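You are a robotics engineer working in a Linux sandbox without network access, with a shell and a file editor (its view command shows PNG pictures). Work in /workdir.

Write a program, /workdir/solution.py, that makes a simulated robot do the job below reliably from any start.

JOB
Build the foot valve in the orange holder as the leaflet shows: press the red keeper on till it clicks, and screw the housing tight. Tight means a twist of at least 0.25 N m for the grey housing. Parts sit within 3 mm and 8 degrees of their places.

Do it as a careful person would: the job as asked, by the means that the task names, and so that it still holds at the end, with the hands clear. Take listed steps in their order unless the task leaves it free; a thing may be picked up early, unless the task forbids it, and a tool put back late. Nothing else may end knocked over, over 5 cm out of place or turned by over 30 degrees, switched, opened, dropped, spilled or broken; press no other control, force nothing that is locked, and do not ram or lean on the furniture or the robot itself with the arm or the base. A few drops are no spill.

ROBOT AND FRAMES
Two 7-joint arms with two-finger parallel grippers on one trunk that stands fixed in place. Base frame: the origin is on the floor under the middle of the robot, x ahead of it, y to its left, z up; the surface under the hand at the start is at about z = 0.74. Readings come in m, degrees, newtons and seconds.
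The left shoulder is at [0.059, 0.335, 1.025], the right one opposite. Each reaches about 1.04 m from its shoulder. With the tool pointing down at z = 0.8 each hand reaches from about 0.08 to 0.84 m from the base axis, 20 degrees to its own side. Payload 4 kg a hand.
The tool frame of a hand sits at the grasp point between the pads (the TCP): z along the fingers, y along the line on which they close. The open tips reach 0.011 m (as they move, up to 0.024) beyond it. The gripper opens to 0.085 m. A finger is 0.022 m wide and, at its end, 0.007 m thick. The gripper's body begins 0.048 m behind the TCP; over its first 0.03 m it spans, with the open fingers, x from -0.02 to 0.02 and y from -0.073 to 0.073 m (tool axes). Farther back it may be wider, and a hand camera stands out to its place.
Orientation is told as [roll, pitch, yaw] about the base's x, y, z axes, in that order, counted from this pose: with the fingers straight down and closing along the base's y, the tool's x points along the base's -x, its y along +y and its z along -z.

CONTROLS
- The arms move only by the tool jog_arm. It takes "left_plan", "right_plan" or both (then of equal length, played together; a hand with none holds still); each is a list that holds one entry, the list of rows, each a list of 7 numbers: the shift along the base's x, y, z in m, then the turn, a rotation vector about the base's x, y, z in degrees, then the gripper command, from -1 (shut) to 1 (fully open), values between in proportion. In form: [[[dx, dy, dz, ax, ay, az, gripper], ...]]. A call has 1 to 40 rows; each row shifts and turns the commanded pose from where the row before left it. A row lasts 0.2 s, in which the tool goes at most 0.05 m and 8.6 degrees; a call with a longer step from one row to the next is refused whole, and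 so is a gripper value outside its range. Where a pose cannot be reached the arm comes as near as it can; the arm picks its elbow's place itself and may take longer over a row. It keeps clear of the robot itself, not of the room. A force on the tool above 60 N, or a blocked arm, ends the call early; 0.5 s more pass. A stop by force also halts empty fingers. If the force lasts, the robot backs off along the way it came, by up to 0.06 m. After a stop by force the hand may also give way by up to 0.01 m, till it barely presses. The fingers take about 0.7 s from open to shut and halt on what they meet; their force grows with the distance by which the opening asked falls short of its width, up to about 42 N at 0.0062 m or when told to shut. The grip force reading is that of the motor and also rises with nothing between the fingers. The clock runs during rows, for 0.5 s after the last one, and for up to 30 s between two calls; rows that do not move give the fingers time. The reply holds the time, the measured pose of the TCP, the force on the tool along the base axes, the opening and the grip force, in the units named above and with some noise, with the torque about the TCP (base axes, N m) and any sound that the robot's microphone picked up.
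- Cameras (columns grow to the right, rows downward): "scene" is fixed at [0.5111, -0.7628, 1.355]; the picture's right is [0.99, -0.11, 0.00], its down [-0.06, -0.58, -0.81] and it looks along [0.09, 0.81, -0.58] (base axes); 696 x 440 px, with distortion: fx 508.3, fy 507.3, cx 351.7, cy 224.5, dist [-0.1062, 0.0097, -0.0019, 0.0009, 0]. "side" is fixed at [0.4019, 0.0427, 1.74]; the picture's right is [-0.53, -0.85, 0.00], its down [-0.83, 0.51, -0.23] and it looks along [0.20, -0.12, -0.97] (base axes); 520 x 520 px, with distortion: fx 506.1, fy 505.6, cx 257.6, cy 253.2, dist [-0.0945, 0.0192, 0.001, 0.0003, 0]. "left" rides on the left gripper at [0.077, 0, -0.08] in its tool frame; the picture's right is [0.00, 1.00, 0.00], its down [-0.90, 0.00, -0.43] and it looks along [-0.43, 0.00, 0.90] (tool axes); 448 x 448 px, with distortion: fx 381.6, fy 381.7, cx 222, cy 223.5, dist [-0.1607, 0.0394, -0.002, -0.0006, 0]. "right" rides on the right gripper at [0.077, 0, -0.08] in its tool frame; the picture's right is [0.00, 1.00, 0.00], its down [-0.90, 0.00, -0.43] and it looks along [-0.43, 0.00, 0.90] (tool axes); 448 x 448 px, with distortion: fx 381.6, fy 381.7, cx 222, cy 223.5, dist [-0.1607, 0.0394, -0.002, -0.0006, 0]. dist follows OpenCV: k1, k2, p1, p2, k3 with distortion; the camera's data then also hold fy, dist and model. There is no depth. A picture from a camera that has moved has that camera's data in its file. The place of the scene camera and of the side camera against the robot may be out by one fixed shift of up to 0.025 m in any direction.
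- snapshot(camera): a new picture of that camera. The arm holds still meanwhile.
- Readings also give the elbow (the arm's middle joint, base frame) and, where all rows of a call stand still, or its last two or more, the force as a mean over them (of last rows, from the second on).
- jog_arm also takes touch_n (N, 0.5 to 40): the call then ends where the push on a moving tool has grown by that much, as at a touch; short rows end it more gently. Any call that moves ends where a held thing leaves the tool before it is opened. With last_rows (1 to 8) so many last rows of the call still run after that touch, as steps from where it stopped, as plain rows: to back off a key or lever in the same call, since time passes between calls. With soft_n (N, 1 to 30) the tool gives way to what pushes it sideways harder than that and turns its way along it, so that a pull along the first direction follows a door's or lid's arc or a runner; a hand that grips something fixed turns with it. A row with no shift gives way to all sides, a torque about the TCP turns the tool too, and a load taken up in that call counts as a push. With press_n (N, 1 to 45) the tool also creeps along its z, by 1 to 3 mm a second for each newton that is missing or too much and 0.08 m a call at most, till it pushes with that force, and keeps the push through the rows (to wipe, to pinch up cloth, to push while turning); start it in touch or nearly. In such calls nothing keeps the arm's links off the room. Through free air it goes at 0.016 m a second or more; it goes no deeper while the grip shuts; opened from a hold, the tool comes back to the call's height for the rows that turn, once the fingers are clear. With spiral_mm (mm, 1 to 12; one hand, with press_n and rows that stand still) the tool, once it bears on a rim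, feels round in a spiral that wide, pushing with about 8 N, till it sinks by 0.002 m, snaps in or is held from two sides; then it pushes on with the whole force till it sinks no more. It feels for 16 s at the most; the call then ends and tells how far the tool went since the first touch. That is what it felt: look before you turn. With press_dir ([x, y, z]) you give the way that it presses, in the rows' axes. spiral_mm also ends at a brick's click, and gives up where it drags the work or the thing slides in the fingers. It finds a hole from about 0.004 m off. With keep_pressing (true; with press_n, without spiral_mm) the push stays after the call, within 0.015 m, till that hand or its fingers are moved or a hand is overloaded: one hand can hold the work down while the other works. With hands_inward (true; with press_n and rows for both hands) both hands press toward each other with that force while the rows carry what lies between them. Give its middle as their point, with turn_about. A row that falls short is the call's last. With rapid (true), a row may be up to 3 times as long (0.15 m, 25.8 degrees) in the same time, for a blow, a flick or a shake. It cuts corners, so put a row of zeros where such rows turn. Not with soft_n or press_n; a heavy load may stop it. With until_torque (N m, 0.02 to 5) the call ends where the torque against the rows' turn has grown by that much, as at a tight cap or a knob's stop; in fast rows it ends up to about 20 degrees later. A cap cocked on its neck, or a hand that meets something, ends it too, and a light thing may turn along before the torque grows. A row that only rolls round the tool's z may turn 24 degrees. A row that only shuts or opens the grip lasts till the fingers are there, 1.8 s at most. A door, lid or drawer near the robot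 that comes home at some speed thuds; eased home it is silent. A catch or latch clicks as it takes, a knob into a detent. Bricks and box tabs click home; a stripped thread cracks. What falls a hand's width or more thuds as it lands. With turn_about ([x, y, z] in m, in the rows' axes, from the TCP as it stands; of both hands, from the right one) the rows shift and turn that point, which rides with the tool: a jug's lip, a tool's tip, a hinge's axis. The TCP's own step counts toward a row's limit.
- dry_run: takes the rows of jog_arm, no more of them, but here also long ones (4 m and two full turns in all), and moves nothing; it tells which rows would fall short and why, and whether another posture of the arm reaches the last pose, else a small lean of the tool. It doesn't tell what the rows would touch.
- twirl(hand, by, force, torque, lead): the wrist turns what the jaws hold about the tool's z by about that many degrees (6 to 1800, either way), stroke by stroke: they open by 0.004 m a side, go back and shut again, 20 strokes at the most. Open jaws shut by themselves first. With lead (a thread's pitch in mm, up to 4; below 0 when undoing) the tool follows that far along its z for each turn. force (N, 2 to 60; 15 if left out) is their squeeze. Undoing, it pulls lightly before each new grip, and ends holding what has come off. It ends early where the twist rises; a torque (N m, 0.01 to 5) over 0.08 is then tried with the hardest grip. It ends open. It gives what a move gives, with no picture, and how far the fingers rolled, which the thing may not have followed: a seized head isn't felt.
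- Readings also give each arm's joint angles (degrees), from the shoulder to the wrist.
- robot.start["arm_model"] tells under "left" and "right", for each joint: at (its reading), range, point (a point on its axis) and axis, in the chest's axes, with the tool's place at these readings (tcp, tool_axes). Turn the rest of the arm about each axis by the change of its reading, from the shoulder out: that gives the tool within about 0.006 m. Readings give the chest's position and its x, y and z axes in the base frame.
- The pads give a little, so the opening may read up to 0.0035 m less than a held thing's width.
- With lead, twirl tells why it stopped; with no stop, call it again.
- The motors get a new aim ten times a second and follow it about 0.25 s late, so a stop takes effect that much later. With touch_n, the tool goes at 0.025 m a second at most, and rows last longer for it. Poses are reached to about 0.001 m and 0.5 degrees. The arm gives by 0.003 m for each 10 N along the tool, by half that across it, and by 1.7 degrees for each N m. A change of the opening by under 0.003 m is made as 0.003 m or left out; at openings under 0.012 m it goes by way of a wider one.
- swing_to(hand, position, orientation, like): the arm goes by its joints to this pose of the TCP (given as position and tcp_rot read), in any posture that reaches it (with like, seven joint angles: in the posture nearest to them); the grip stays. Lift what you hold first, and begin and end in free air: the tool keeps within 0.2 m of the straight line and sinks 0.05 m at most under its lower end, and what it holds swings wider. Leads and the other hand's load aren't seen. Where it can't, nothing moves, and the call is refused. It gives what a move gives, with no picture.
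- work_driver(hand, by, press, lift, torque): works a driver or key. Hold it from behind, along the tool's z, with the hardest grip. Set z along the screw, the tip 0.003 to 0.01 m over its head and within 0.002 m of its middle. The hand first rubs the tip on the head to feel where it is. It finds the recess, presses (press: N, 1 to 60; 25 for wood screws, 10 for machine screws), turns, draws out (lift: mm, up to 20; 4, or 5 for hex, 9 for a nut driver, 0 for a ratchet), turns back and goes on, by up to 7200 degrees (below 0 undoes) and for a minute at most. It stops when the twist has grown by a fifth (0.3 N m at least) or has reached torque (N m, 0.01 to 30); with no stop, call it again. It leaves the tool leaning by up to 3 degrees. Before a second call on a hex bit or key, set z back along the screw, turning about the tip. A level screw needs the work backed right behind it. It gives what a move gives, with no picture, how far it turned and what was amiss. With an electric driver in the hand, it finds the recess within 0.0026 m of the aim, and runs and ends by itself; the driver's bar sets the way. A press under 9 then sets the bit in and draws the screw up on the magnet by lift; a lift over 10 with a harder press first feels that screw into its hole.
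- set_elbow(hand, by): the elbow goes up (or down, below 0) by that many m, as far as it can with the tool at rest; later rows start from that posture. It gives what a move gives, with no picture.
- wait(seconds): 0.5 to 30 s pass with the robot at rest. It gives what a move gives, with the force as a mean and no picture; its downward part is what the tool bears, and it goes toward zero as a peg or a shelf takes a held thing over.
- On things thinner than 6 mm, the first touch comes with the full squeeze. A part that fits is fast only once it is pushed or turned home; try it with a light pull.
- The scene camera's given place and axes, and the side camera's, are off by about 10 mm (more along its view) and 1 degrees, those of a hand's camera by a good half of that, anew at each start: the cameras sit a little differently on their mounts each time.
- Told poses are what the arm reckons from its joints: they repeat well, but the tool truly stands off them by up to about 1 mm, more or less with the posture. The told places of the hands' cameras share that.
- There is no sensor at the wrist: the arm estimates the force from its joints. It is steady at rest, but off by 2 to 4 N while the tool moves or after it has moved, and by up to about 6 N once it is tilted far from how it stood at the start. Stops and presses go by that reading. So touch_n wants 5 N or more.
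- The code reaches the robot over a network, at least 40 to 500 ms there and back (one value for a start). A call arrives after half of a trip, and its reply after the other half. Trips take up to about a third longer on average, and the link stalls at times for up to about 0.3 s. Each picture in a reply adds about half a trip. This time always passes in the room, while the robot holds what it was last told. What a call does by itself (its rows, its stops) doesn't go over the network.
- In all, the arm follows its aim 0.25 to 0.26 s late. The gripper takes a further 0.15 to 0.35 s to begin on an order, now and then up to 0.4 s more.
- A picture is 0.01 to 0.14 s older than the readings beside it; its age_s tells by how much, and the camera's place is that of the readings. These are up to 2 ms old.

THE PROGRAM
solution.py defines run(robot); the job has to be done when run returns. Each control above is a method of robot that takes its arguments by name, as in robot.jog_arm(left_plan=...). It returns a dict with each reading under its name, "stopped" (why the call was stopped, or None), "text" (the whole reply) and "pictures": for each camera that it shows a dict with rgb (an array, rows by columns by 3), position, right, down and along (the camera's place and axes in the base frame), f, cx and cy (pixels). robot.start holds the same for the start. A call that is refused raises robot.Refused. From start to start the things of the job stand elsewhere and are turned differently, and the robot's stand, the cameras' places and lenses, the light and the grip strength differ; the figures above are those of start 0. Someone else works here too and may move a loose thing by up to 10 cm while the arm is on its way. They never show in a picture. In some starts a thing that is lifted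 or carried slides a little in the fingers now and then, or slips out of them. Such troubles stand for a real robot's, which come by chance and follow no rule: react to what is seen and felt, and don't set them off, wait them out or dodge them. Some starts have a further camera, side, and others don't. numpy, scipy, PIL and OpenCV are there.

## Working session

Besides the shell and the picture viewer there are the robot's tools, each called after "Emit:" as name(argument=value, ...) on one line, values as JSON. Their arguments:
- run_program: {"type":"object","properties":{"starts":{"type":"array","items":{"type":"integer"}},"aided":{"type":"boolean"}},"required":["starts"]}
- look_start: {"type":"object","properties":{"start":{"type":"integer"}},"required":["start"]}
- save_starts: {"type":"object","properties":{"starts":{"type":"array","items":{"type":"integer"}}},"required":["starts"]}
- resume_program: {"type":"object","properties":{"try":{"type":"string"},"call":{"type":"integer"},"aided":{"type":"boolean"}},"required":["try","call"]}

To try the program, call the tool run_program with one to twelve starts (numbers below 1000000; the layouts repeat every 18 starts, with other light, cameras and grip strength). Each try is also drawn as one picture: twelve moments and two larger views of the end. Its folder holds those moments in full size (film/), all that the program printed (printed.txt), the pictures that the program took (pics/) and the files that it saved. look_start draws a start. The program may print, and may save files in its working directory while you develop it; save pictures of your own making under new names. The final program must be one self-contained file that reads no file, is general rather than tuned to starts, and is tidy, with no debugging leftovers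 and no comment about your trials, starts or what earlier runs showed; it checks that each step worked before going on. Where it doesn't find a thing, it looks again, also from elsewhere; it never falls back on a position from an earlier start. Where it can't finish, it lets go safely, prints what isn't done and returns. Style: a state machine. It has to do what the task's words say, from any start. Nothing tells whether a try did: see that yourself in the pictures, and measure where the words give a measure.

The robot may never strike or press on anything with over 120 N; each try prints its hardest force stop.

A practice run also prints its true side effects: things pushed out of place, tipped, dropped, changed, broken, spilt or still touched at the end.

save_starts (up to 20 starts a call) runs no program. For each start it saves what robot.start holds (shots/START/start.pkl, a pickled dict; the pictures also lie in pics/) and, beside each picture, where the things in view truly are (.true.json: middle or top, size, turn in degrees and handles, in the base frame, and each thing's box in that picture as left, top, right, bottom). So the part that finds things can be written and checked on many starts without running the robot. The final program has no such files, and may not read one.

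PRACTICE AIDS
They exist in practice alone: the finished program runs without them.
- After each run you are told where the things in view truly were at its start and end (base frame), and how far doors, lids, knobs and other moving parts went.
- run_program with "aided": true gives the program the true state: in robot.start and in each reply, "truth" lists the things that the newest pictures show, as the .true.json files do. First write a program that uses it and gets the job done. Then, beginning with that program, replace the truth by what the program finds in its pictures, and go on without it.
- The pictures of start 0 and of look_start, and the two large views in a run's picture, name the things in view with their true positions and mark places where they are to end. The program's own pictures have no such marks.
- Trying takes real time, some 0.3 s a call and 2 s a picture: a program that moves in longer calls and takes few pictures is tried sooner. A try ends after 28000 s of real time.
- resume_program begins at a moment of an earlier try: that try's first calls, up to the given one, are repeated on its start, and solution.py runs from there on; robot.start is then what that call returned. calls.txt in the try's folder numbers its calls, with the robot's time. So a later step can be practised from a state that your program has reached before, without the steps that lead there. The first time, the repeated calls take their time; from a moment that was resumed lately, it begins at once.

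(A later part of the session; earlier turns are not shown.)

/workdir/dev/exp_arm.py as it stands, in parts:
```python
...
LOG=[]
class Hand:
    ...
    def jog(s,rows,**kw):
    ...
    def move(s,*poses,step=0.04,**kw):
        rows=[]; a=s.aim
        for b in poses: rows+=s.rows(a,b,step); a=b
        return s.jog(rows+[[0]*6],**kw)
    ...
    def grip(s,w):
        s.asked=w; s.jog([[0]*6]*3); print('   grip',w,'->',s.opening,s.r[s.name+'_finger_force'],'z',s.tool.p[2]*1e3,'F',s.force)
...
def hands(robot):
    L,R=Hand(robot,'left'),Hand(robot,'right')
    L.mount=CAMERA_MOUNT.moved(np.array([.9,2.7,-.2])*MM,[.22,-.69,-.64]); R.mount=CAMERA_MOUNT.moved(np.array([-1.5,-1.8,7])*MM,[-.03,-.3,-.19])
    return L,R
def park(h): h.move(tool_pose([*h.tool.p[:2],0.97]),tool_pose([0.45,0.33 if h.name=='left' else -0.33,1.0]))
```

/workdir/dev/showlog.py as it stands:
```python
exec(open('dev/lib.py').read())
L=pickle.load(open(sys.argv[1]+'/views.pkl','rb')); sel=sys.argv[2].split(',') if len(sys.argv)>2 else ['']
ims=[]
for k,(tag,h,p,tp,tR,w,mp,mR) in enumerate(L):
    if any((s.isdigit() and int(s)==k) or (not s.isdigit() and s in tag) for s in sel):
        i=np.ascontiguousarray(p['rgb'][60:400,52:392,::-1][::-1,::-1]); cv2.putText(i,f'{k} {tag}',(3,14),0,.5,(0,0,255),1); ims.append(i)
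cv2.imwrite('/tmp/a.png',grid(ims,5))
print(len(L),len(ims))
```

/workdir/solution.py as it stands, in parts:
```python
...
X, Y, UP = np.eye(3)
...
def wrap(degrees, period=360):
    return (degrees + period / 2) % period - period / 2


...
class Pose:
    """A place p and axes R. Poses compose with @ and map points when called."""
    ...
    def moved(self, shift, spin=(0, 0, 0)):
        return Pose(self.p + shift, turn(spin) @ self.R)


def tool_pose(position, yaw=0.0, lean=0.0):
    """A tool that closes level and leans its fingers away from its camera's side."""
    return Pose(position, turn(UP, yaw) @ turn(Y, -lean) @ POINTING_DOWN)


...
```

Emit:
run_program(starts=[0,2], aided=true)

```text
start 0: the program ran to its end; ended at 106 s after 119 calls; force stops 0; side effects: none; picture: runs/012_start0/film.png
truly, at the start (base frame, m): blue strainer middle [0.503, -0.02, 0.769], turned 80.0 degrees; stemmed seat middle [0.798, -0.114, 0.764], turned 73.0 degrees; rubber disc middle [0.592, 0.197, 0.761], turned -88.0 degrees; brass flange middle [0.718, 0.003, 0.764], turned -89.0 degrees; steel spring middle [0.613, -0.216, 0.747], turned -152.0 degrees; black o-ring middle [0.59, 0.271, 0.761], turned -88.0 degrees; red keeper middle [0.719, -0.107, 0.764], turned -89.0 degrees; grey housing middle [0.758, -0.338, 0.766], turned 47.0 degrees; short bobbin strip middle [0.591, 0.234, 0.751], turned -88.0 degrees; long bobbin strip middle [0.719, -0.052, 0.751], turned -89.0 degrees
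truly, at the end (base frame, m): blue strainer middle [0.503, -0.02, 0.769], turned 80.0 degrees; stemmed seat middle [0.798, -0.114, 0.764], turned 73.0 degrees; rubber disc middle [0.594, 0.196, 0.761], turned -88.0 degrees; brass flange middle [0.718, 0.003, 0.764], turned -89.0 degrees; steel spring middle [0.613, -0.216, 0.747], turned -152.0 degrees; black o-ring middle [0.591, 0.27, 0.761], turned -88.0 degrees; red keeper middle [0.719, -0.107, 0.764], turned -89.0 degrees; grey housing middle [0.758, -0.338, 0.766], turned 47.0 degrees; short bobbin strip middle [0.593, 0.233, 0.751], turned -88.0 degrees; long bobbin strip middle [0.719, -0.052, 0.751], turned -89.0 degrees
   >> stopped in row 3 (left hand): the held thing left the tool; the commanded pose is now the measured one {}
dyaw 0 lean 0 roll 0 ask 0.046: w 0.0481 f 11.4 [0.759, 0.763] w 0.0481 [0.759, 0.763] w 0.0481 | +1.9 w 0.0481 f 7.4 [0.76, 0.763] y-88.0 s0.762 | +4.3 w 0.0475 f 5.7 [0.759, 0.763] y-88.0 s0.762
   >> stopped in row 3 (left hand): the held thing left the tool; the commanded pose is now the measured one {}
dyaw 15 lean 0 roll 0 ask 0.048: w 0.0497 f 6.4 [0.759, 0.763] w 0.0497 [0.759, 0.763] w 0.0497 | +1.9 w 0.0491 f 2.7 [0.759, 0.763] y-88.0 s0.762 | +4.2 w 0.0491 f 3.6 [0.759, 0.763] y-88.0 s0.762
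   >> stopped in row 3 (left hand): the held thing left the tool; the commanded pose is now the measured one {}
dyaw 15 lean 0 roll 0 ask 0.047: w 0.0497 f 11.2 [0.759, 0.763] w 0.0497 [0.759, 0.763] w 0.0497 | +2.1 w 0.0489 f 8.1 [0.759, 0.763] y-88.0 s0.762 | +4.5 w 0.0491 f 8.3 [0.76, 0.763] y-88.0 s0.762
dyaw 15 lean 0 roll 0 ask 0.045: w 0.0497 f 23.5 [0.759, 0.763] w 0.0497 [0.759, 0.763] w 0.0497 | +2.3 w 0.0489 f 20.1 [0.759, 0.763] y-88.0 s0.762 | +4.4 w 0.0481 f 18.9 [0.76, 0.764] y-88.0 s0.762
dyaw 15 lean 0 roll 0 ask 0: w 0.0497 f 41.6 [0.759, 0.763] w 0.0497 [0.759, 0.763] w 0.0497 | +1.8 w 0.0491 f 41.5 [0.759, 0.763] y-88.0 s0.762 | +3.9 w 0.0497 f 41.7 [0.759, 0.763] y-88.0 s0.762
   >> stopped in row 3 (left hand): the held thing left the tool; the commanded pose is now the measured one {}
dyaw 0 lean 20 roll 0 ask 0.046: w 0.0481 f 11.5 [0.759, 0.763] w 0.0481 [0.759, 0.763] w 0.0481 | +2.2 w 0.0475 f 9.2 [0.759, 0.763] y-88.0 s0.762 | +4.2 w 0.0473 f 6.7 [0.76, 0.763] y-88.0 s0.762
   >> stopped in row 3 (left hand): the held thing left the tool; the commanded pose is now the measured one {}
dyaw 15 lean 20 roll 0 ask 0.048: w 0.05 f 6.4 [0.759, 0.763] w 0.05 [0.759, 0.763] w 0.05 | +2.8 w 0.0491 f 4.0 [0.76, 0.764] y-88.0 s0.762 | +4.8 w 0.0497 f 4.4 [0.759, 0.763] y-88.0 s0.762
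dyaw 0 lean 0 roll 4 ask 0.046: w 0.0481 f 10.6 [0.759, 0.763] w 0.0481 [0.759, 0.763] w 0.0481 | +2.1 w 0.0481 f 6.3 [0.76, 0.763] y-88.0 s0.762 | +4.0 w 0.0483 f 8.1 [0.759, 0.763] y-88.0 s0.762
   >> stopped in row 3 (left hand): the held thing left the tool; the commanded pose is now the measured one {}
dyaw 8 lean 0 roll 0 ask 0.047: w 0.0497 f 9.3 [0.759, 0.763] w 0.0497 [0.759, 0.763] w 0.0497 | +2.2 w 0.0491 f 6.7 [0.76, 0.763] y-88.0 s0.762 | +4.3 w 0.0491 f 7.1 [0.759, 0.763] y-88.0 s0.762

start 2: the program ran to its end; ended at 109 s after 119 calls; force stops 0; side effects: none; picture: runs/012_start2/film.png
truly, at the start (base frame, m): blue strainer middle [0.667, 0.15, 0.769], turned 146.0 degrees; stemmed seat middle [0.346, -0.003, 0.764], turned -121.0 degrees; rubber disc middle [0.493, 0.186, 0.761], turned -108.0 degrees; brass flange middle [0.634, -0.049, 0.764], turned -64.0 degrees; steel spring middle [0.545, -0.06, 0.747], turned -175.0 degrees; black o-ring middle [0.517, 0.257, 0.761], turned -108.0 degrees; red keeper middle [0.683, -0.148, 0.764], turned -64.0 degrees; grey housing middle [0.491, -0.212, 0.766], turned 118.0 degrees; short bobbin strip middle [0.505, 0.222, 0.751], turned -108.0 degrees; long bobbin strip middle [0.659, -0.099, 0.751], turned -64.0 degrees
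truly, at the end (base frame, m): blue strainer middle [0.667, 0.15, 0.769], turned 146.0 degrees; stemmed seat middle [0.346, -0.003, 0.764], turned -121.0 degrees; rubber disc middle [0.494, 0.186, 0.761], turned -108.0 degrees; brass flange middle [0.634, -0.049, 0.764], turned -64.0 degrees; steel spring middle [0.545, -0.06, 0.747], turned -175.0 degrees; black o-ring middle [0.517, 0.257, 0.761], turned -108.0 degrees; red keeper middle [0.683, -0.148, 0.764], turned -64.0 degrees; grey housing middle [0.491, -0.212, 0.766], turned 118.0 degrees; short bobbin strip middle [0.505, 0.222, 0.751], turned -108.0 degrees; long bobbin strip middle [0.659, -0.099, 0.751], turned -64.0 degrees; foot valve leaflet middle [0.871, 0.01, 0.873], turned -100.0 degrees
dyaw 0 lean 0 roll 0 ask 0.046: w 0.048 f 3.9 [0.759, 0.763] w 0.048 [0.759, 0.763] w 0.048 | +1.2 w 0.048 f 3.4 [0.76, 0.764] y-108.0 s0.762 | +3.7 w 0.048 f 4.0 [0.759, 0.763] y-108.0 s0.762
   >> stopped in row 3 (left hand): the held thing left the tool; the commanded pose is now the measured one {}
dyaw 15 lean 0 roll 0 ask 0.048: w 0.0499 f 3.8 [0.759, 0.763] w 0.0499 [0.759, 0.763] w 0.0499 | +2.0 w 0.0487 f 2.1 [0.759, 0.767] y-108.0 s0.762 | +4.4 w 0.0497 f 2.4 [0.759, 0.766] y-108.0 s0.762
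dyaw 15 lean 0 roll 0 ask 0.047: w 0.0497 f 7.7 [0.759, 0.763] w 0.0497 [0.759, 0.763] w 0.0497 | +2.1 w 0.0499 f 5.9 [0.76, 0.763] y-108.0 s0.762 | +3.9 w 0.0499 f 5.8 [0.759, 0.763] y-108.0 s0.762
dyaw 15 lean 0 roll 0 ask 0.045: w 0.0499 f 12.2 [0.759, 0.763] w 0.0499 [0.759, 0.763] w 0.0499 | +0.8 w 0.0492 f 10.6 [0.76, 0.764] y-107.0 s0.762 | +4.0 w 0.0499 f 11.2 [0.76, 0.763] y-107.0 s0.762
dyaw 15 lean 0 roll 0 ask 0: w 0.0497 f 24.9 [0.759, 0.763] w 0.0497 [0.759, 0.763] w 0.0497 | +2.0 w 0.0497 f 25.0 [0.759, 0.763] y-108.0 s0.762 | +4.1 w 0.048 f 23.5 [0.759, 0.763] y-108.0 s0.762
dyaw 0 lean 20 roll 0 ask 0.046: w 0.0485 f 5.1 [0.759, 0.763] w 0.0485 [0.759, 0.763] w 0.0485 | +2.4 w 0.048 f 4.1 [0.76, 0.763] y-108.0 s0.762 | +4.5 w 0.0475 f 3.5 [0.759, 0.763] y-108.0 s0.762
   >> stopped in row 3 (left hand): the held thing left the tool; the commanded pose is now the measured one {}
dyaw 15 lean 20 roll 0 ask 0.048: w 0.0499 f 3.4 [0.759, 0.764] w 0.0499 [0.759, 0.764] w 0.0499 | +2.0 w 0.0492 f 1.8 [0.759, 0.764] y-108.0 s0.762 | +4.2 w 0.0492 f 2.5 [0.759, 0.764] y-108.0 s0.762
dyaw 0 lean 0 roll 4 ask 0.046: w 0.0485 f 6.8 [0.759, 0.763] w 0.0485 [0.759, 0.763] w 0.0485 | +1.3 w 0.0485 f 4.7 [0.759, 0.763] y-108.0 s0.762 | +3.7 w 0.048 f 4.9 [0.759, 0.764] y-108.0 s0.762
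dyaw 8 lean 0 roll 0 ask 0.047: w 0.0497 f 4.8 [0.759, 0.763] w 0.0497 [0.759, 0.763] w 0.0497 | +2.1 w 0.0492 f 4.4 [0.759, 0.763] y-108.0 s0.762 | +4.3 w 0.0492 f 4.4 [0.76, 0.763] y-108.0 s0.762
```

```bash
cd /workdir; cat > dev/e5.py <<'E'
def where(robot,*names):
    T=robot.snapshot(camera='left').get('truth',[])
    return [next((t for t in T if name in t['name']),None) for name in names]
def show(L,robot,tag):
    r=robot.snapshot(camera='left'); p=r['pictures']['left']; s=L
    LOG.append((tag,s.name,p,s.tool.p,s.tool.R,s.opening,s.mount.p,s.mount.R)); pickle.dump(LOG,open('views.pkl','wb'))
    a=next((t for t in r['truth'] if 'o-ring' in t['name']),None)
    print(tag,'z',round(L.tool.p[2]*1e3,1),'w',L.opening,'f',L.r['left_finger_force'],a and (a['centre'],a['size'],a['foot_top_z'],a['yaw'],a['tilt'])); return a
def run(robot):
    L,R=hands(robot); park(R); L.asked=.056
    P=np.array(next(t for t in robot.start['truth'] if 'o-ring' in t['name'])['centre'])
    L.move(tool_pose([*L.aim.p[:2],.9]),tool_pose([*P[:2],.9]),tool_pose([*P[:2],.80]))
    for ask in (.0494,.0492,.049,.0488):
        t,=where(robot,'o-ring'); P=np.array(t['centre']); yaw=wrap(t['yaw'],30)+15
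        g=tool_pose([*P[:2],.761],yaw); g=g.moved(-g.axis*(.019-.007))
        L.move(g); L.asked=ask; L.jog([[0]*6]*4)
        show(L,robot,f'ask {ask}')
        if L.r['left_finger_force']>.35:
            L.move(L.aim.moved(UP*.004),step=.002); a=show(L,robot,'up 4')
            if a['centre'][2]>.762: break
        L.move(g,step=.002); L.asked=.056; L.jog([[0]*6]*3)
    for d in (.004,.01,.03):
        L.move(L.aim.moved(UP*d),step=.004); show(L,robot,f'up {d}')
    for w in (.046,.042,.036):
        L.asked=w; L.jog([[0]*6]*4); show(L,robot,f'tighten {w}')
    L.jog([[0]*6]*20); show(L,robot,'waited')
E
cat dev/p[0-3]*.py dev/exp_arm.py dev/e5.py > solution.py
```

```text
(no output)
```

Emit:
run_program(starts=[0,2], aided=true)

```text
start 0: the program ran to its end; ended at 26 s after 22 calls; force stops 0; side effects: none; picture: runs/013_start0/film.png
truly, at the start (base frame, m): blue strainer middle [0.503, -0.02, 0.769], turned 80.0 degrees; stemmed seat middle [0.798, -0.114, 0.764], turned 73.0 degrees; rubber disc middle [0.592, 0.197, 0.761], turned -88.0 degrees; brass flange middle [0.718, 0.003, 0.764], turned -89.0 degrees; steel spring middle [0.613, -0.216, 0.747], turned -152.0 degrees; black o-ring middle [0.59, 0.271, 0.761], turned -88.0 degrees; red keeper middle [0.719, -0.107, 0.764], turned -89.0 degrees; grey housing middle [0.758, -0.338, 0.766], turned 47.0 degrees; short bobbin strip middle [0.591, 0.234, 0.751], turned -88.0 degrees; long bobbin strip middle [0.719, -0.052, 0.751], turned -89.0 degrees
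truly, at the end (base frame, m): blue strainer middle [0.503, -0.02, 0.769], turned 80.0 degrees; stemmed seat middle [0.798, -0.114, 0.764], turned 73.0 degrees; rubber disc middle [0.592, 0.197, 0.761], turned -88.0 degrees; brass flange middle [0.718, 0.003, 0.764], turned -89.0 degrees; steel spring middle [0.613, -0.216, 0.747], turned -152.0 degrees; black o-ring middle [0.59, 0.272, 0.761], turned -88.0 degrees; red keeper middle [0.719, -0.107, 0.764], turned -89.0 degrees; grey housing middle [0.758, -0.338, 0.766], turned 47.0 degrees; short bobbin strip middle [0.591, 0.234, 0.751], turned -88.0 degrees; long bobbin strip middle [0.719, -0.052, 0.751], turned -89.0 degrees
ask 0.0494 z 773.0 w 0.05 f 1.0 ([0.59, 0.271, 0.761], [0.048, 0.048, 0.004], [0.759, 0.763], -88.0, 0)
up 4 z 777.0 w 0.0497 f 0.4 ([0.59, 0.271, 0.763], [0.048, 0.048, 0.004], [0.761, 0.765], -88.0, 0)
up 0.004 z 780.3 w 0.0497 f 0.8 ([0.591, 0.271, 0.767], [0.048, 0.048, 0.004], [0.765, 0.768], -88.0, 0)
up 0.01 z 791.0 w 0.0497 f 0.3 ([0.591, 0.27, 0.777], [0.048, 0.048, 0.004], [0.775, 0.779], -88.0, 0)
up 0.03 z 821.1 w 0.0497 f 0.3 ([0.591, 0.271, 0.807], [0.048, 0.048, 0.004], [0.806, 0.809], -88.0, 0)
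tighten 0.046 z 821.0 w 0.0443 f 0.2 ([0.59, 0.272, 0.761], [0.048, 0.048, 0.004], [0.759, 0.762], -88.0, 0)
tighten 0.042 z 821.0 w 0.0416 f 0.0 ([0.59, 0.272, 0.761], [0.048, 0.048, 0.004], [0.759, 0.762], -88.0, 0)
tighten 0.036 z 821.0 w 0.0365 f 0.1 ([0.59, 0.272, 0.761], [0.048, 0.048, 0.004], [0.759, 0.762], -88.0, 0)
waited z 821.0 w 0.0365 f 0.0 ([0.59, 0.272, 0.761], [0.048, 0.048, 0.004], [0.759, 0.762], -88.0, 0)

start 2: the program ran to its end; ended at 39 s after 36 calls; force stops 0; side effects: none; picture: runs/013_start2/film.png
truly, at the start (base frame, m): blue strainer middle [0.667, 0.15, 0.769], turned 146.0 degrees; stemmed seat middle [0.346, -0.003, 0.764], turned -121.0 degrees; rubber disc middle [0.493, 0.186, 0.761], turned -108.0 degrees; brass flange middle [0.634, -0.049, 0.764], turned -64.0 degrees; steel spring middle [0.545, -0.06, 0.747], turned -175.0 degrees; black o-ring middle [0.517, 0.257, 0.761], turned -108.0 degrees; red keeper middle [0.683, -0.148, 0.764], turned -64.0 degrees; grey housing middle [0.491, -0.212, 0.766], turned 118.0 degrees; short bobbin strip middle [0.505, 0.222, 0.751], turned -108.0 degrees; long bobbin strip middle [0.659, -0.099, 0.751], turned -64.0 degrees
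truly, at the end (base frame, m): blue strainer middle [0.667, 0.15, 0.769], turned 146.0 degrees; stemmed seat middle [0.346, -0.003, 0.764], turned -121.0 degrees; rubber disc middle [0.493, 0.186, 0.761], turned -108.0 degrees; brass flange middle [0.634, -0.049, 0.764], turned -64.0 degrees; steel spring middle [0.545, -0.06, 0.747], turned -175.0 degrees; black o-ring middle [0.518, 0.257, 0.761], turned -108.0 degrees; red keeper middle [0.683, -0.148, 0.764], turned -64.0 degrees; grey housing middle [0.491, -0.212, 0.766], turned 118.0 degrees; short bobbin strip middle [0.505, 0.222, 0.751], turned -108.0 degrees; long bobbin strip middle [0.659, -0.099, 0.751], turned -64.0 degrees; foot valve leaflet middle [0.871, 0.01, 0.873], turned -100.0 degrees
ask 0.0494 z 773.1 w 0.0499 f 1.2 ([0.517, 0.257, 0.761], [0.048, 0.048, 0.004], [0.759, 0.763], -108.0, 0)
up 4 z 776.6 w 0.0499 f 0.9 ([0.517, 0.257, 0.761], [0.048, 0.048, 0.004], [0.759, 0.763], -109.0, 0)
ask 0.0492 z 772.7 w 0.0499 f 0.3 ([0.517, 0.257, 0.761], [0.048, 0.048, 0.004], [0.759, 0.763], -109.0, 0)
ask 0.049 z 772.8 w 0.0499 f 2.1 ([0.517, 0.257, 0.761], [0.048, 0.048, 0.004], [0.759, 0.763], -109.0, 0)
up 4 z 776.8 w 0.0499 f 1.4 ([0.517, 0.257, 0.763], [0.048, 0.048, 0.004], [0.759, 0.767], -109.0, 4)
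up 0.004 z 780.4 w 0.0492 f 0.4 ([0.517, 0.257, 0.764], [0.048, 0.048, 0.004], [0.76, 0.768], -109.0, 4)
up 0.01 z 790.7 w 0.0492 f 0.5 ([0.518, 0.258, 0.772], [0.048, 0.048, 0.004], [0.768, 0.776], -109.0, 4)
up 0.03 z 821.5 w 0.0492 f 0.1 ([0.517, 0.257, 0.803], [0.048, 0.048, 0.004], [0.799, 0.807], -109.0, 4)
tighten 0.046 z 821.3 w 0.0451 f 0.1 ([0.518, 0.257, 0.761], [0.048, 0.048, 0.004], [0.759, 0.762], -108.0, 0)
tighten 0.042 z 821.3 w 0.042 f 0.1 ([0.518, 0.257, 0.761], [0.048, 0.048, 0.004], [0.759, 0.762], -108.0, 0)
tighten 0.036 z 821.3 w 0.036 f 0.1 ([0.518, 0.257, 0.761], [0.048, 0.048, 0.004], [0.759, 0.762], -108.0, 0)
waited z 821.3 w 0.036 f 0.1 ([0.518, 0.257, 0.761], [0.048, 0.048, 0.004], [0.759, 0.762], -108.0, 0)
```

```bash
cd /workdir; cat > dev/e5.py <<'E'
def where(robot,*names):
    T=robot.snapshot(camera='left').get('truth',[])
    return [next((t for t in T if name in t['name']),None) for name in names]
def run(robot):
    L,R=hands(robot); park(R); L.asked=.056
    P=np.array(next(t for t in robot.start['truth'] if 'o-ring' in t['name'])['centre'])
    L.move(tool_pose([*L.aim.p[:2],.9]),tool_pose([*P[:2],.9]),tool_pose([*P[:2],.80]))
    for dyaw,ask,step in [(0,a,s) for s in (.02,.006) for a in (.0479,.0476,.0473,.0468)]+[(15,a,s) for s in (.02,.006) for a in (.0494,.049,.0485)]:
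        t,=where(robot,'o-ring'); P=np.array(t['centre']); yaw=wrap(t['yaw'],30)+dyaw
        if t['tilt']>3 or P[2]<.76: print('askew',t); break
        g=tool_pose([*P[:2],.761],yaw); g=g.moved(-g.axis*(.019-.009))
        L.move(g); L.asked=ask; L.jog([[0]*6]*4)
        out=f'dyaw {dyaw} step {step} ask {ask}: w {L.opening} f {L.r["left_finger_force"]}'
        z=L.tool.p[2]
        for k in range(2):
            L.move(L.aim.moved(UP*.018),step=step); a,=where(robot,'o-ring')
            out+=f' | w {L.opening} f {L.r["left_finger_force"]} slid {(L.tool.p[2]-z-np.mean(a["foot_top_z"])+.7607)*1e3:.1f} tilt {a["tilt"]}'
        print(out)
        if a['centre'][2]>.77: L.move(g.moved(UP*(L.tool.p[2]-z-np.mean(a["foot_top_z"])+.7607)),step=.004)
        L.asked=.056; L.jog([[0]*6]*3)
E
cat dev/p[0-3]*.py dev/exp_arm.py dev/e5.py > solution.py
```

```text
(no output)
```

Emit:
run_program(starts=[0,1,2], aided=true)

```text
start 0: the program ran to its end; ended at 131 s after 123 calls; force stops 0; side effects: none; picture: runs/014_start0/film.png
truly, at the start (base frame, m): blue strainer middle [0.503, -0.02, 0.769], turned 80.0 degrees; stemmed seat middle [0.798, -0.114, 0.764], turned 73.0 degrees; rubber disc middle [0.592, 0.197, 0.761], turned -88.0 degrees; brass flange middle [0.718, 0.003, 0.764], turned -89.0 degrees; steel spring middle [0.613, -0.216, 0.747], turned -152.0 degrees; black o-ring middle [0.59, 0.271, 0.761], turned -88.0 degrees; red keeper middle [0.719, -0.107, 0.764], turned -89.0 degrees; grey housing middle [0.758, -0.338, 0.766], turned 47.0 degrees; short bobbin strip middle [0.591, 0.234, 0.751], turned -88.0 degrees; long bobbin strip middle [0.719, -0.052, 0.751], turned -89.0 degrees
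truly, at the end (base frame, m): blue strainer middle [0.503, -0.02, 0.769], turned 80.0 degrees; stemmed seat middle [0.798, -0.114, 0.764], turned 73.0 degrees; rubber disc middle [0.593, 0.189, 0.761], turned -88.0 degrees; brass flange middle [0.718, 0.003, 0.764], turned -89.0 degrees; steel spring middle [0.613, -0.216, 0.747], turned -152.0 degrees; black o-ring middle [0.591, 0.264, 0.761], turned -88.0 degrees; red keeper middle [0.719, -0.107, 0.764], turned -89.0 degrees; grey housing middle [0.758, -0.338, 0.766], turned 47.0 degrees; short bobbin strip middle [0.592, 0.226, 0.751], turned -88.0 degrees; long bobbin strip middle [0.719, -0.052, 0.751], turned -89.0 degrees
dyaw 0 step 0.02 ask 0.0479: w 0.0483 f 0.1 | w 0.0483 f 0.0 slid 18.1 tilt 0 | w 0.0483 f 0.1 slid 36.1 tilt 0
dyaw 0 step 0.02 ask 0.0476: w 0.0481 f 2.9 | w 0.0475 f 1.0 slid 4.8 tilt 0 | w 0.0473 f 0.1 slid 36.3 tilt 0
dyaw 0 step 0.02 ask 0.0473: w 0.0481 f 2.4 | w 0.0475 f 0.5 slid 3.8 tilt 0 | w 0.0473 f 0.1 slid 36.1 tilt 0
dyaw 0 step 0.02 ask 0.0468: w 0.0481 f 2.7 | w 0.0475 f 0.6 slid 3.3 tilt 0 | w 0.0475 f 1.6 slid 3.1 tilt 0
dyaw 0 step 0.006 ask 0.0479: w 0.0481 f 0.6 | w 0.0481 f 0.1 slid -0.2 tilt 1 | w 0.0481 f 0.2 slid -0.3 tilt 1
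dyaw 0 step 0.006 ask 0.0476: w 0.0481 f 0.0 | w 0.0481 f 0.1 slid 1.0 tilt 0 | w 0.0481 f 0.9 slid 1.2 tilt 0
dyaw 0 step 0.006 ask 0.0473: w 0.0481 f 3.2 | w 0.0473 f 0.3 slid 2.6 tilt 0 | w 0.0473 f 0.3 slid 3.4 tilt 0
dyaw 0 step 0.006 ask 0.0468: w 0.0481 f 4.3 | w 0.0467 f 0.0 slid 18.2 tilt 0 | w 0.0467 f 0.0 slid 36.2 tilt 0
dyaw 15 step 0.02 ask 0.0494: w 0.0497 f 0.1 | w 0.05 f 0.4 slid 1.5 tilt 0 | w 0.05 f 0.2 slid 1.9 tilt 0
dyaw 15 step 0.02 ask 0.049: w 0.0497 f 2.8 | w 0.0489 f 1.1 slid 3.7 tilt 0 | w 0.0491 f 1.0 slid 3.9 tilt 0
dyaw 15 step 0.02 ask 0.0485: w 0.0497 f 4.0 | w 0.0489 f 1.2 slid 6.2 tilt 0 | w 0.0483 f 0.2 slid 35.9 tilt 0
dyaw 15 step 0.006 ask 0.0494: w 0.0497 f 1.7 | w 0.0497 f 0.6 slid 1.1 tilt 0 | w 0.0497 f 1.0 slid 0.6 tilt 0
dyaw 15 step 0.006 ask 0.049: w 0.0497 f 3.1 | w 0.0489 f 0.5 slid 3.2 tilt 1 | w 0.0489 f 0.5 slid 3.9 tilt 1
dyaw 15 step 0.006 ask 0.0485: w 0.0497 f 4.5 | w 0.0489 f 0.7 slid 3.6 tilt 0 | w 0.0489 f 0.1 slid 3.6 tilt 0

start 1: the program ran to its end; ended at 134 s after 124 calls; force stops 0; side effects: none; picture: runs/014_start1/film.png
truly, at the start (base frame, m): blue strainer middle [0.39, -0.079, 0.769], turned 180.0 degrees; stemmed seat middle [0.686, -0.154, 0.764], turned -43.0 degrees; rubber disc middle [0.549, 0.13, 0.761], turned -76.0 degrees; brass flange middle [0.608, -0.124, 0.764], turned -106.0 degrees; steel spring middle [0.457, -0.271, 0.747], turned 78.0 degrees; black o-ring middle [0.532, 0.203, 0.761], turned -76.0 degrees; red keeper middle [0.578, -0.23, 0.764], turned -106.0 degrees; grey housing middle [0.41, -0.375, 0.766], turned -41.0 degrees; short bobbin strip middle [0.541, 0.166, 0.751], turned -76.0 degrees; long bobbin strip middle [0.593, -0.177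, 0.751], turned -106.0 degrees
truly, at the end (base frame, m): blue strainer middle [0.39, -0.079, 0.769], turned 180.0 degrees; stemmed seat middle [0.686, -0.154, 0.764], turned -43.0 degrees; rubber disc middle [0.55, 0.129, 0.761], turned -77.0 degrees; brass flange middle [0.608, -0.124, 0.764], turned -106.0 degrees; steel spring middle [0.457, -0.271, 0.747], turned 78.0 degrees; black o-ring middle [0.532, 0.201, 0.761], turned -77.0 degrees; red keeper middle [0.578, -0.23, 0.764], turned -106.0 degrees; grey housing middle [0.41, -0.375, 0.766], turned -41.0 degrees; short bobbin strip middle [0.541, 0.165, 0.751], turned -77.0 degrees; long bobbin strip middle [0.593, -0.177, 0.751], turned -106.0 degrees; foot valve leaflet middle [0.83, -0.041, 0.873], turned -92.0 degrees; clipboard middle [0.828, 0.48, 0.749], turned -84.0 degrees
dyaw 0 step 0.02 ask 0.0479: w 0.0484 f 0.1 | w 0.0484 f 0.0 slid 17.7 tilt 0 | w 0.0484 f 0.0 slid 36.0 tilt 0
dyaw 0 step 0.02 ask 0.0476: w 0.048 f 1.3 | w 0.0476 f 0.7 slid 7.2 tilt 1 | w 0.0484 f 1.8 slid 7.9 tilt 1
dyaw 0 step 0.02 ask 0.0473: w 0.048 f 1.7 | w 0.0476 f 1.0 slid 4.4 tilt 0 | w 0.048 f 0.9 slid 4.8 tilt 0
dyaw 0 step 0.02 ask 0.0468: w 0.048 f 1.9 | w 0.0476 f 0.8 slid 4.2 tilt 0 | w 0.0476 f 1.0 slid 4.2 tilt 0
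dyaw 0 step 0.006 ask 0.0479: w 0.048 f 0.1 | w 0.048 f 0.2 slid -0.2 tilt 0 | w 0.048 f 1.0 slid 0.2 tilt 0
dyaw 0 step 0.006 ask 0.0476: w 0.048 f 0.0 | w 0.048 f 0.1 slid 2.1 tilt 0 | w 0.048 f 0.1 slid 2.5 tilt 0
dyaw 0 step 0.006 ask 0.0473: w 0.048 f 1.8 | w 0.048 f 1.4 slid 8.1 tilt 0 | w 0.0472 f 0.0 slid 35.8 tilt 0
dyaw 0 step 0.006 ask 0.0468: w 0.048 f 1.7 | w 0.0476 f 1.0 slid 6.6 tilt 0 | w 0.0476 f 1.0 slid 7.0 tilt 0
dyaw 15 step 0.02 ask 0.0494: w 0.05 f 0.0 | w 0.05 f 0.1 slid 4.0 tilt 0 | w 0.05 f 0.4 slid 4.6 tilt 0
dyaw 15 step 0.02 ask 0.049: w 0.0496 f 1.6 | w 0.0492 f 0.8 slid 7.0 tilt 0 | w 0.0488 f 0.1 slid 36.1 tilt 0
dyaw 15 step 0.02 ask 0.0485: w 0.0496 f 1.5 | w 0.0496 f 1.0 slid 17.3 tilt 0 | w 0.0488 f 0.1 slid 35.9 tilt 0
dyaw 15 step 0.006 ask 0.0494: w 0.05 f 0.1 | w 0.05 f 0.0 slid 3.2 tilt 1 | w 0.05 f 0.0 slid 3.4 tilt 1
dyaw 15 step 0.006 ask 0.049: w 0.0496 f 1.5 | w 0.0492 f 0.5 slid 5.6 tilt 0 | w 0.0492 f 0.2 slid 5.3 tilt 0
dyaw 15 step 0.006 ask 0.0485: w 0.0496 f 1.8 | w 0.0488 f 0.4 slid 5.7 tilt 0 | w 0.0488 f 0.6 slid 4.8 tilt 0

start 2: the program ran to its end; ended at 21 s after 20 calls; force stops 0; side effects: none; picture: runs/014_start2/film.png
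truly, at the start (base frame, m): blue strainer middle [0.667, 0.15, 0.769], turned 146.0 degrees; stemmed seat middle [0.346, -0.003, 0.764], turned -121.0 degrees; rubber disc middle [0.493, 0.186, 0.761], turned -108.0 degrees; brass flange middle [0.634, -0.049, 0.764], turned -64.0 degrees; steel spring middle [0.545, -0.06, 0.747], turned -175.0 degrees; black o-ring middle [0.517, 0.257, 0.761], turned -108.0 degrees; red keeper middle [0.683, -0.148, 0.764], turned -64.0 degrees; grey housing middle [0.491, -0.212, 0.766], turned 118.0 degrees; short bobbin strip middle [0.505, 0.222, 0.751], turned -108.0 degrees; long bobbin strip middle [0.659, -0.099, 0.751], turned -64.0 degrees
truly, at the end (base frame, m): blue strainer middle [0.667, 0.15, 0.769], turned 146.0 degrees; stemmed seat middle [0.346, -0.003, 0.764], turned -121.0 degrees; rubber disc middle [0.493, 0.188, 0.761], turned -108.0 degrees; brass flange middle [0.634, -0.049, 0.764], turned -64.0 degrees; steel spring middle [0.545, -0.06, 0.747], turned -175.0 degrees; black o-ring middle [0.537, 0.238, 0.773], turned -167.0 degrees; red keeper middle [0.683, -0.148, 0.764], turned -64.0 degrees; grey housing middle [0.491, -0.212, 0.766], turned 118.0 degrees; short bobbin strip middle [0.504, 0.224, 0.751], turned -108.0 degrees; long bobbin strip middle [0.659, -0.099, 0.751], turned -64.0 degrees; foot valve leaflet middle [0.871, 0.01, 0.873], turned -100.0 degrees
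dyaw 0 step 0.02 ask 0.0479: w 0.0485 f 0.0 | w 0.0485 f 0.0 slid 18.4 tilt 0 | w 0.0485 f 0.1 slid 36.4 tilt 0
dyaw 0 step 0.02 ask 0.0476: w 0.048 f 1.0 | w 0.048 f 0.7 slid 2.4 tilt 0 | w 0.048 f 1.3 slid 7.5 tilt 0
askew {'name': 'black o-ring', 'centre': [0.537, 0.238, 0.773], 'size': [0.048, 0.048, 0.004], 'yaw': -167.0, 'tilt': 90, 'foot_top_z': [0.741, 0.805]}
```

```bash
cd /workdir; cat > dev/e5.py <<'E'
def show(L,robot,tag):
    r=robot.snapshot(camera='left'); p=r['pictures']['left']; s=L
    LOG.append((tag,s.name,p,s.tool.p,s.tool.R,s.opening,s.mount.p,s.mount.R)); pickle.dump(LOG,open('views.pkl','wb'))
    a=next((t for t in r['truth'] if 'o-ring' in t['name']),None)
    print(tag,'z',round(L.tool.p[2]*1e3,1),'w',L.opening,'f',L.r['left_finger_force'],a and (a['centre'],a['size'],a['foot_top_z'],a['yaw'],a['tilt'])); return a
def run(robot):
    L,R=hands(robot); park(R); L.asked=.056
    t=next(t for t in robot.start['truth'] if 'o-ring' in t['name']); P=np.array(t['centre'])
    L.move(tool_pose([*L.aim.p[:2],.9]),tool_pose([*P[:2],.9]),tool_pose([*P[:2],.80]))
    for ask in (.0478,.0477,.0476,.0475,.0474,.0476):
        yaw=wrap(t['yaw'],30)
        g=tool_pose([*P[:2],.761],yaw); g=g.moved(-g.axis*(.019-.008))
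        L.move(g); L.asked=ask; L.jog([[0]*6]*4)
        L.move(L.aim.moved(UP*.012),step=.004); a=show(L,robot,'up')
        if a['centre'][2]>.766: break
        L.asked=.056; L.jog([[0]*6]*3)
    L.move(L.aim.moved(-X*.08),step=.008); L.move(Pose([*L.aim.p[:2],.7625],L.aim.R),step=.004); show(L,robot,'down'); L.grip(.056); a=show(L,robot,'table')
    L.move(tool_pose([*a['centre'][:2],.7615],yaw))
    for w in (.045,.04):
        L.grip(w); show(L,robot,f'across {w}')
    L.move(L.aim.moved(UP*.01),step=.003); a=show(L,robot,'lift across')
    L.grip(.06); L.move(L.aim.moved(UP*.01)); a=show(L,robot,'open')
    g=tool_pose([*a['centre'][:2],.7405+.0243],yaw); g=g.moved(g.R[:,1]*.0225)
    L.asked=.014; L.move(g.moved(UP*.02)); L.move(g,step=.005); show(L,robot,'at wall'); L.grip(0); show(L,robot,'wall')
    for d in (.005,.05):
        L.move(L.aim.moved(UP*d)); show(L,robot,'lift wall')
    L.move(L.aim.moved(X*.05),L.aim); show(L,robot,'shaken')
E
cat dev/p[0-3]*.py dev/exp_arm.py dev/e5.py > solution.py
```

```text
(no output)
```

Emit:
run_program(starts=[0], aided=true)

```text
start 0: the program ran to its end; ended at 47 s after 42 calls; force stops 0; side effects: fv ring is still touched; picture: runs/015_start0/film.png
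truly, at the start (base frame, m): blue strainer middle [0.503, -0.02, 0.769], turned 80.0 degrees; stemmed seat middle [0.798, -0.114, 0.764], turned 73.0 degrees; rubber disc middle [0.592, 0.197, 0.761], turned -88.0 degrees; brass flange middle [0.718, 0.003, 0.764], turned -89.0 degrees; steel spring middle [0.613, -0.216, 0.747], turned -152.0 degrees; black o-ring middle [0.59, 0.271, 0.761], turned -88.0 degrees; red keeper middle [0.719, -0.107, 0.764], turned -89.0 degrees; grey housing middle [0.758, -0.338, 0.766], turned 47.0 degrees; short bobbin strip middle [0.591, 0.234, 0.751], turned -88.0 degrees; long bobbin strip middle [0.719, -0.052, 0.751], turned -89.0 degrees
truly, at the end (base frame, m): blue strainer middle [0.503, -0.02, 0.769], turned 80.0 degrees; stemmed seat middle [0.798, -0.114, 0.764], turned 73.0 degrees; rubber disc middle [0.592, 0.196, 0.761], turned -88.0 degrees; brass flange middle [0.718, 0.003, 0.764], turned -89.0 degrees; steel spring middle [0.613, -0.216, 0.747], turned -152.0 degrees; black o-ring middle [0.511, 0.271, 0.797], turned -88.0 degrees; red keeper middle [0.719, -0.107, 0.764], turned -89.0 degrees; grey housing middle [0.758, -0.338, 0.766], turned 47.0 degrees; short bobbin strip middle [0.591, 0.234, 0.751], turned -88.0 degrees; long bobbin strip middle [0.719, -0.052, 0.751], turned -89.0 degrees
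up z 784.4 w 0.0483 f 0.0 ([0.59, 0.27, 0.761], [0.048, 0.048, 0.004], [0.759, 0.762], -88.0, 0)
up z 784.8 w 0.0483 f 0.0 ([0.59, 0.271, 0.761], [0.048, 0.048, 0.004], [0.759, 0.762], -88.0, 0)
up z 783.6 w 0.0475 f 1.2 ([0.591, 0.271, 0.772], [0.048, 0.048, 0.004], [0.77, 0.774], -88.0, 1)
down z 762.3 w 0.0475 f 1.1 ([0.511, 0.271, 0.75], [0.048, 0.048, 0.004], [0.747, 0.752], -88.0, 1)
   grip 0.056 -> 0.0567 0.1 z 762.2 F [-1.2 -1.6  0.8]
table z 762.2 w 0.0567 f 0.1 ([0.511, 0.27, 0.742], [0.048, 0.048, 0.004], [0.74, 0.743], -88.0, 0)
   grip 0.045 -> 0.0459 1.3 z 761.6 F [-1.2 -0.9  2.8]
across 0.045 z 761.6 w 0.0459 f 1.3 ([0.511, 0.269, 0.742], [0.048, 0.048, 0.004], [0.74, 0.744], -88.0, 0)
   grip 0.04 -> 0.0413 1.6 z 762.5 F [-2.  -1.7  3.4]
across 0.04 z 762.5 w 0.0413 f 1.6 ([0.511, 0.269, 0.742], [0.048, 0.048, 0.004], [0.74, 0.744], -88.0, 0)
lift across z 770.8 w 0.0405 f 0.0 ([0.511, 0.27, 0.742], [0.048, 0.048, 0.004], [0.74, 0.744], -88.0, 0)
   grip 0.06 -> 0.0605 0.1 z 770.8000000000001 F [-1.  -0.7  0.1]
open z 781.2 w 0.0605 f 0.1 ([0.511, 0.27, 0.742], [0.048, 0.048, 0.004], [0.74, 0.743], -88.0, 0)
at wall z 764.5 w 0.014 f 0.0 ([0.511, 0.27, 0.742], [0.048, 0.048, 0.004], [0.74, 0.743], -88.0, 0)
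   grip 0 -> 0.0057 39.8 z 764.5999999999999 F [ 0.3 -0.2  0.3]
wall z 764.6 w 0.0057 f 39.8 ([0.51, 0.271, 0.742], [0.048, 0.048, 0.004], [0.74, 0.744], -88.0, 0)
lift wall z 770.1 w 0.0057 f 40.3 ([0.511, 0.27, 0.747], [0.048, 0.048, 0.004], [0.745, 0.749], -88.0, 0)
lift wall z 820.0 w 0.0057 f 40.1 ([0.51, 0.271, 0.797], [0.048, 0.048, 0.004], [0.795, 0.799], -88.0, 0)
shaken z 819.9 w 0.0057 f 39.6 ([0.51, 0.271, 0.797], [0.048, 0.048, 0.004], [0.795, 0.799], -88.0, 0)
```

```bash
cd /workdir; python3 dev/showlog.py runs/015_start0
```

```text
14 14
```

View /tmp/a.png

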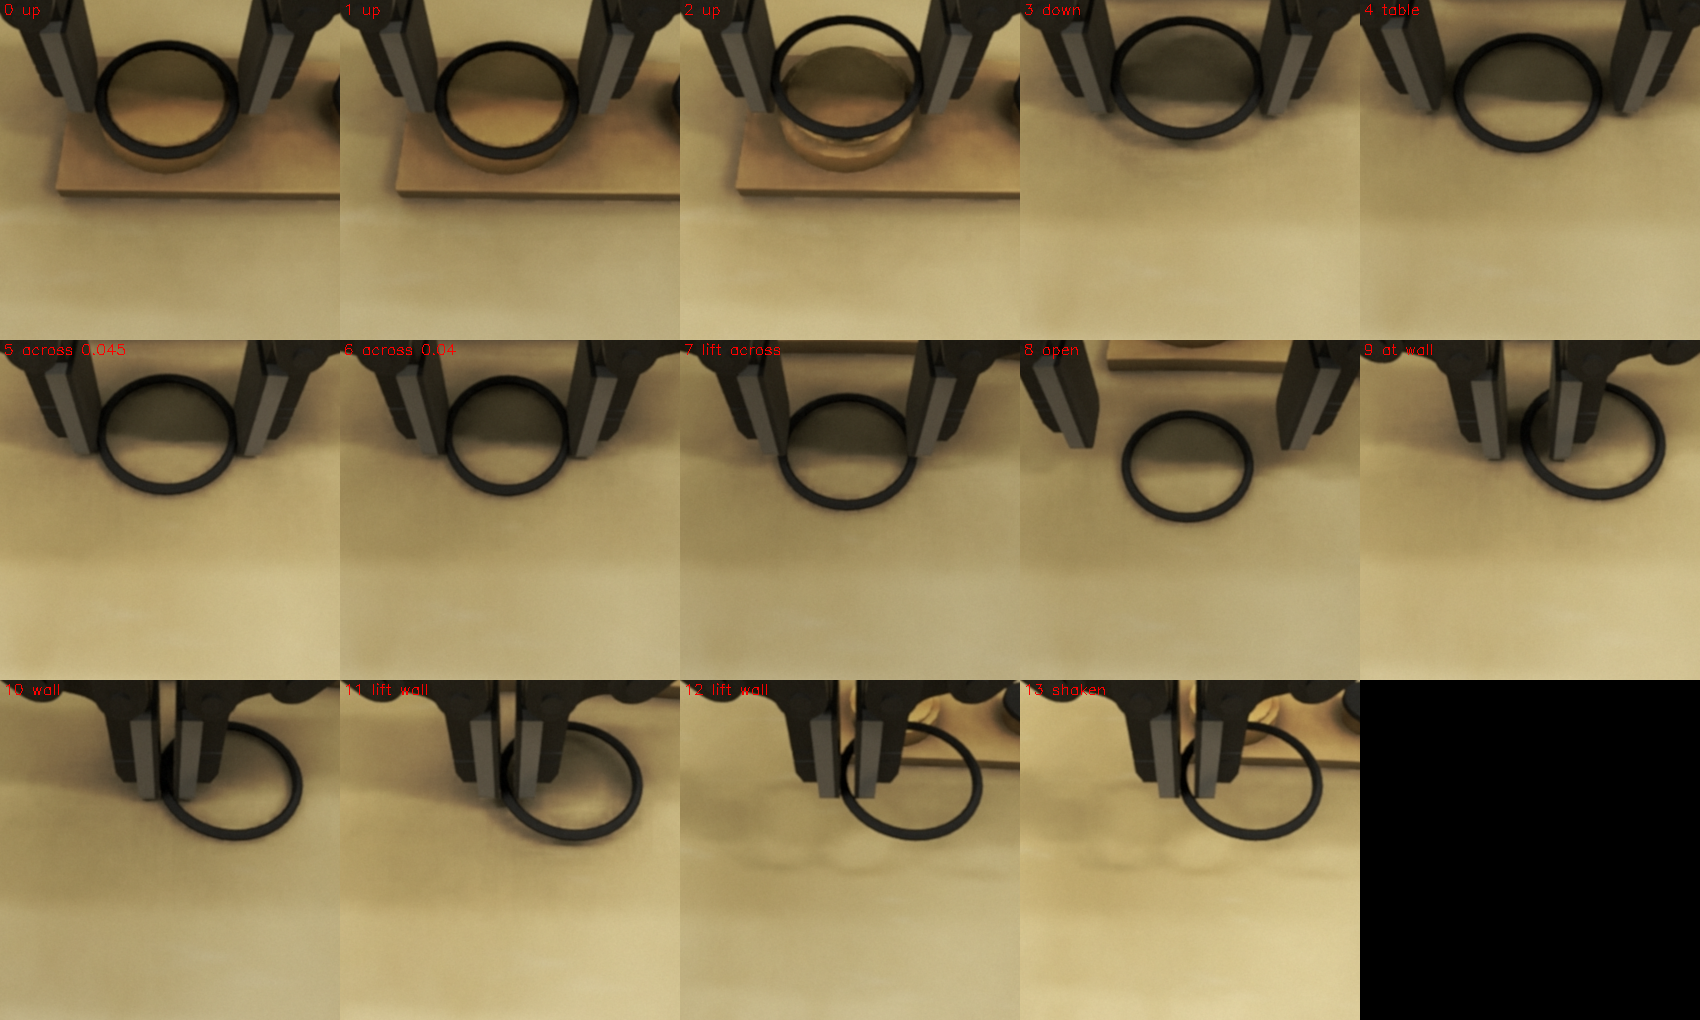

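```bash
cd /workdir; sed -n 165,180p runs/008_start3/calls.txt; cat > dev/e6.py <<'E'
def show(L,robot,tag,quiet=False):
    r=robot.snapshot(camera='left'); p=r['pictures']['left']; s=L
    LOG.append((tag,s.name,p,s.tool.p,s.tool.R,s.opening,s.mount.p,s.mount.R)); pickle.dump(LOG,open('views.pkl','wb'))
    a=next((t for t in r['truth'] if 'o-ring' in t['name']),None)
    if not quiet: print(tag,'z',round(L.tool.p[2]*1e3,1),'w',L.opening,'f',L.r['left_finger_force'],a and (a['centre'],a['foot_top_z'],a['yaw'],a['tilt']))
    return a
def still(L,w): L.asked=w; L.jog([[0]*6]*4); return L.r['left_finger_force']
def run(robot):
    L,R=hands(robot); park(R); L.asked=.056
    t=next(t for t in robot.start['truth'] if 'o-ring' in t['name']); P=np.array(t['centre'])
    L.move(tool_pose([*L.aim.p[:2],.9]),tool_pose([*P[:2],.9]),tool_pose([*P[:2],.80]))
    for d in (0,15,4,8,12,2,15,6):
        t=show(L,robot,'',True); P=np.array(t['centre'])
        if t['tilt']>3 or P[2]<.76: print('askew',t); break
        g=tool_pose([*P[:2],.761],wrap(t['yaw'],30)+d); g=g.moved(-g.axis*(.019-.009))
        L.move(g); still(L,.046); w0=L.opening; ask=w0-.0004; out=f'd {d} w0 {w0}'
        for k in range(12):
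            still(L,w0+.004); f=still(L,ask); out+=f' {(ask-w0)*1e3:.2f}:{f}'
            if .25<=f<=1.0: break
            ask+=.0001 if f>1 else -.0001
        z=L.tool.p[2]
        def slid():
            a=show(L,robot,'',True)
            return (L.tool.p[2]-z-np.mean(a["foot_top_z"])+.7607,a['tilt']) if a else (1,0)
        L.move(L.aim.moved(UP*.012),step=.004); s,tl=slid(); out+=f' | w {L.opening} f {L.r["left_finger_force"]} slid {s*1e3:.1f} t{tl}'
        if s<.004:
            for v in (UP*.02,-X*.12,X*.12,-X*.12,X*.12):
                L.move(L.aim.moved(v),step=.012)
                if v[0]>0: s,tl=slid(); out+=f' | w {L.opening} f {L.r["left_finger_force"]} slid {s*1e3:.1f} t{tl}'
        print(out)
        if s>.02: break
        L.move(g.moved(UP*max(s,0)),step=.004); still(L,.056)
E
cat dev/p[0-3]*.py dev/exp_arm.py dev/e6.py > solution.py
```

```text
165 192.4 s jog_arm
166 193.7 s jog_arm
167 194.7 s jog_arm
168 197.3 s jog_arm
169 198.8 s jog_arm
170 200.6 s jog_arm
171 201.6 s jog_arm
172 203.8 s jog_arm
173 206.0 s jog_arm
174 207.3 s jog_arm
175 210.5 s jog_arm
176 213.5 s jog_arm
177 214.5 s jog_arm
178 215.5 s jog_arm
179 217.1 s jog_arm
180 218.6 s jog_arm
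```

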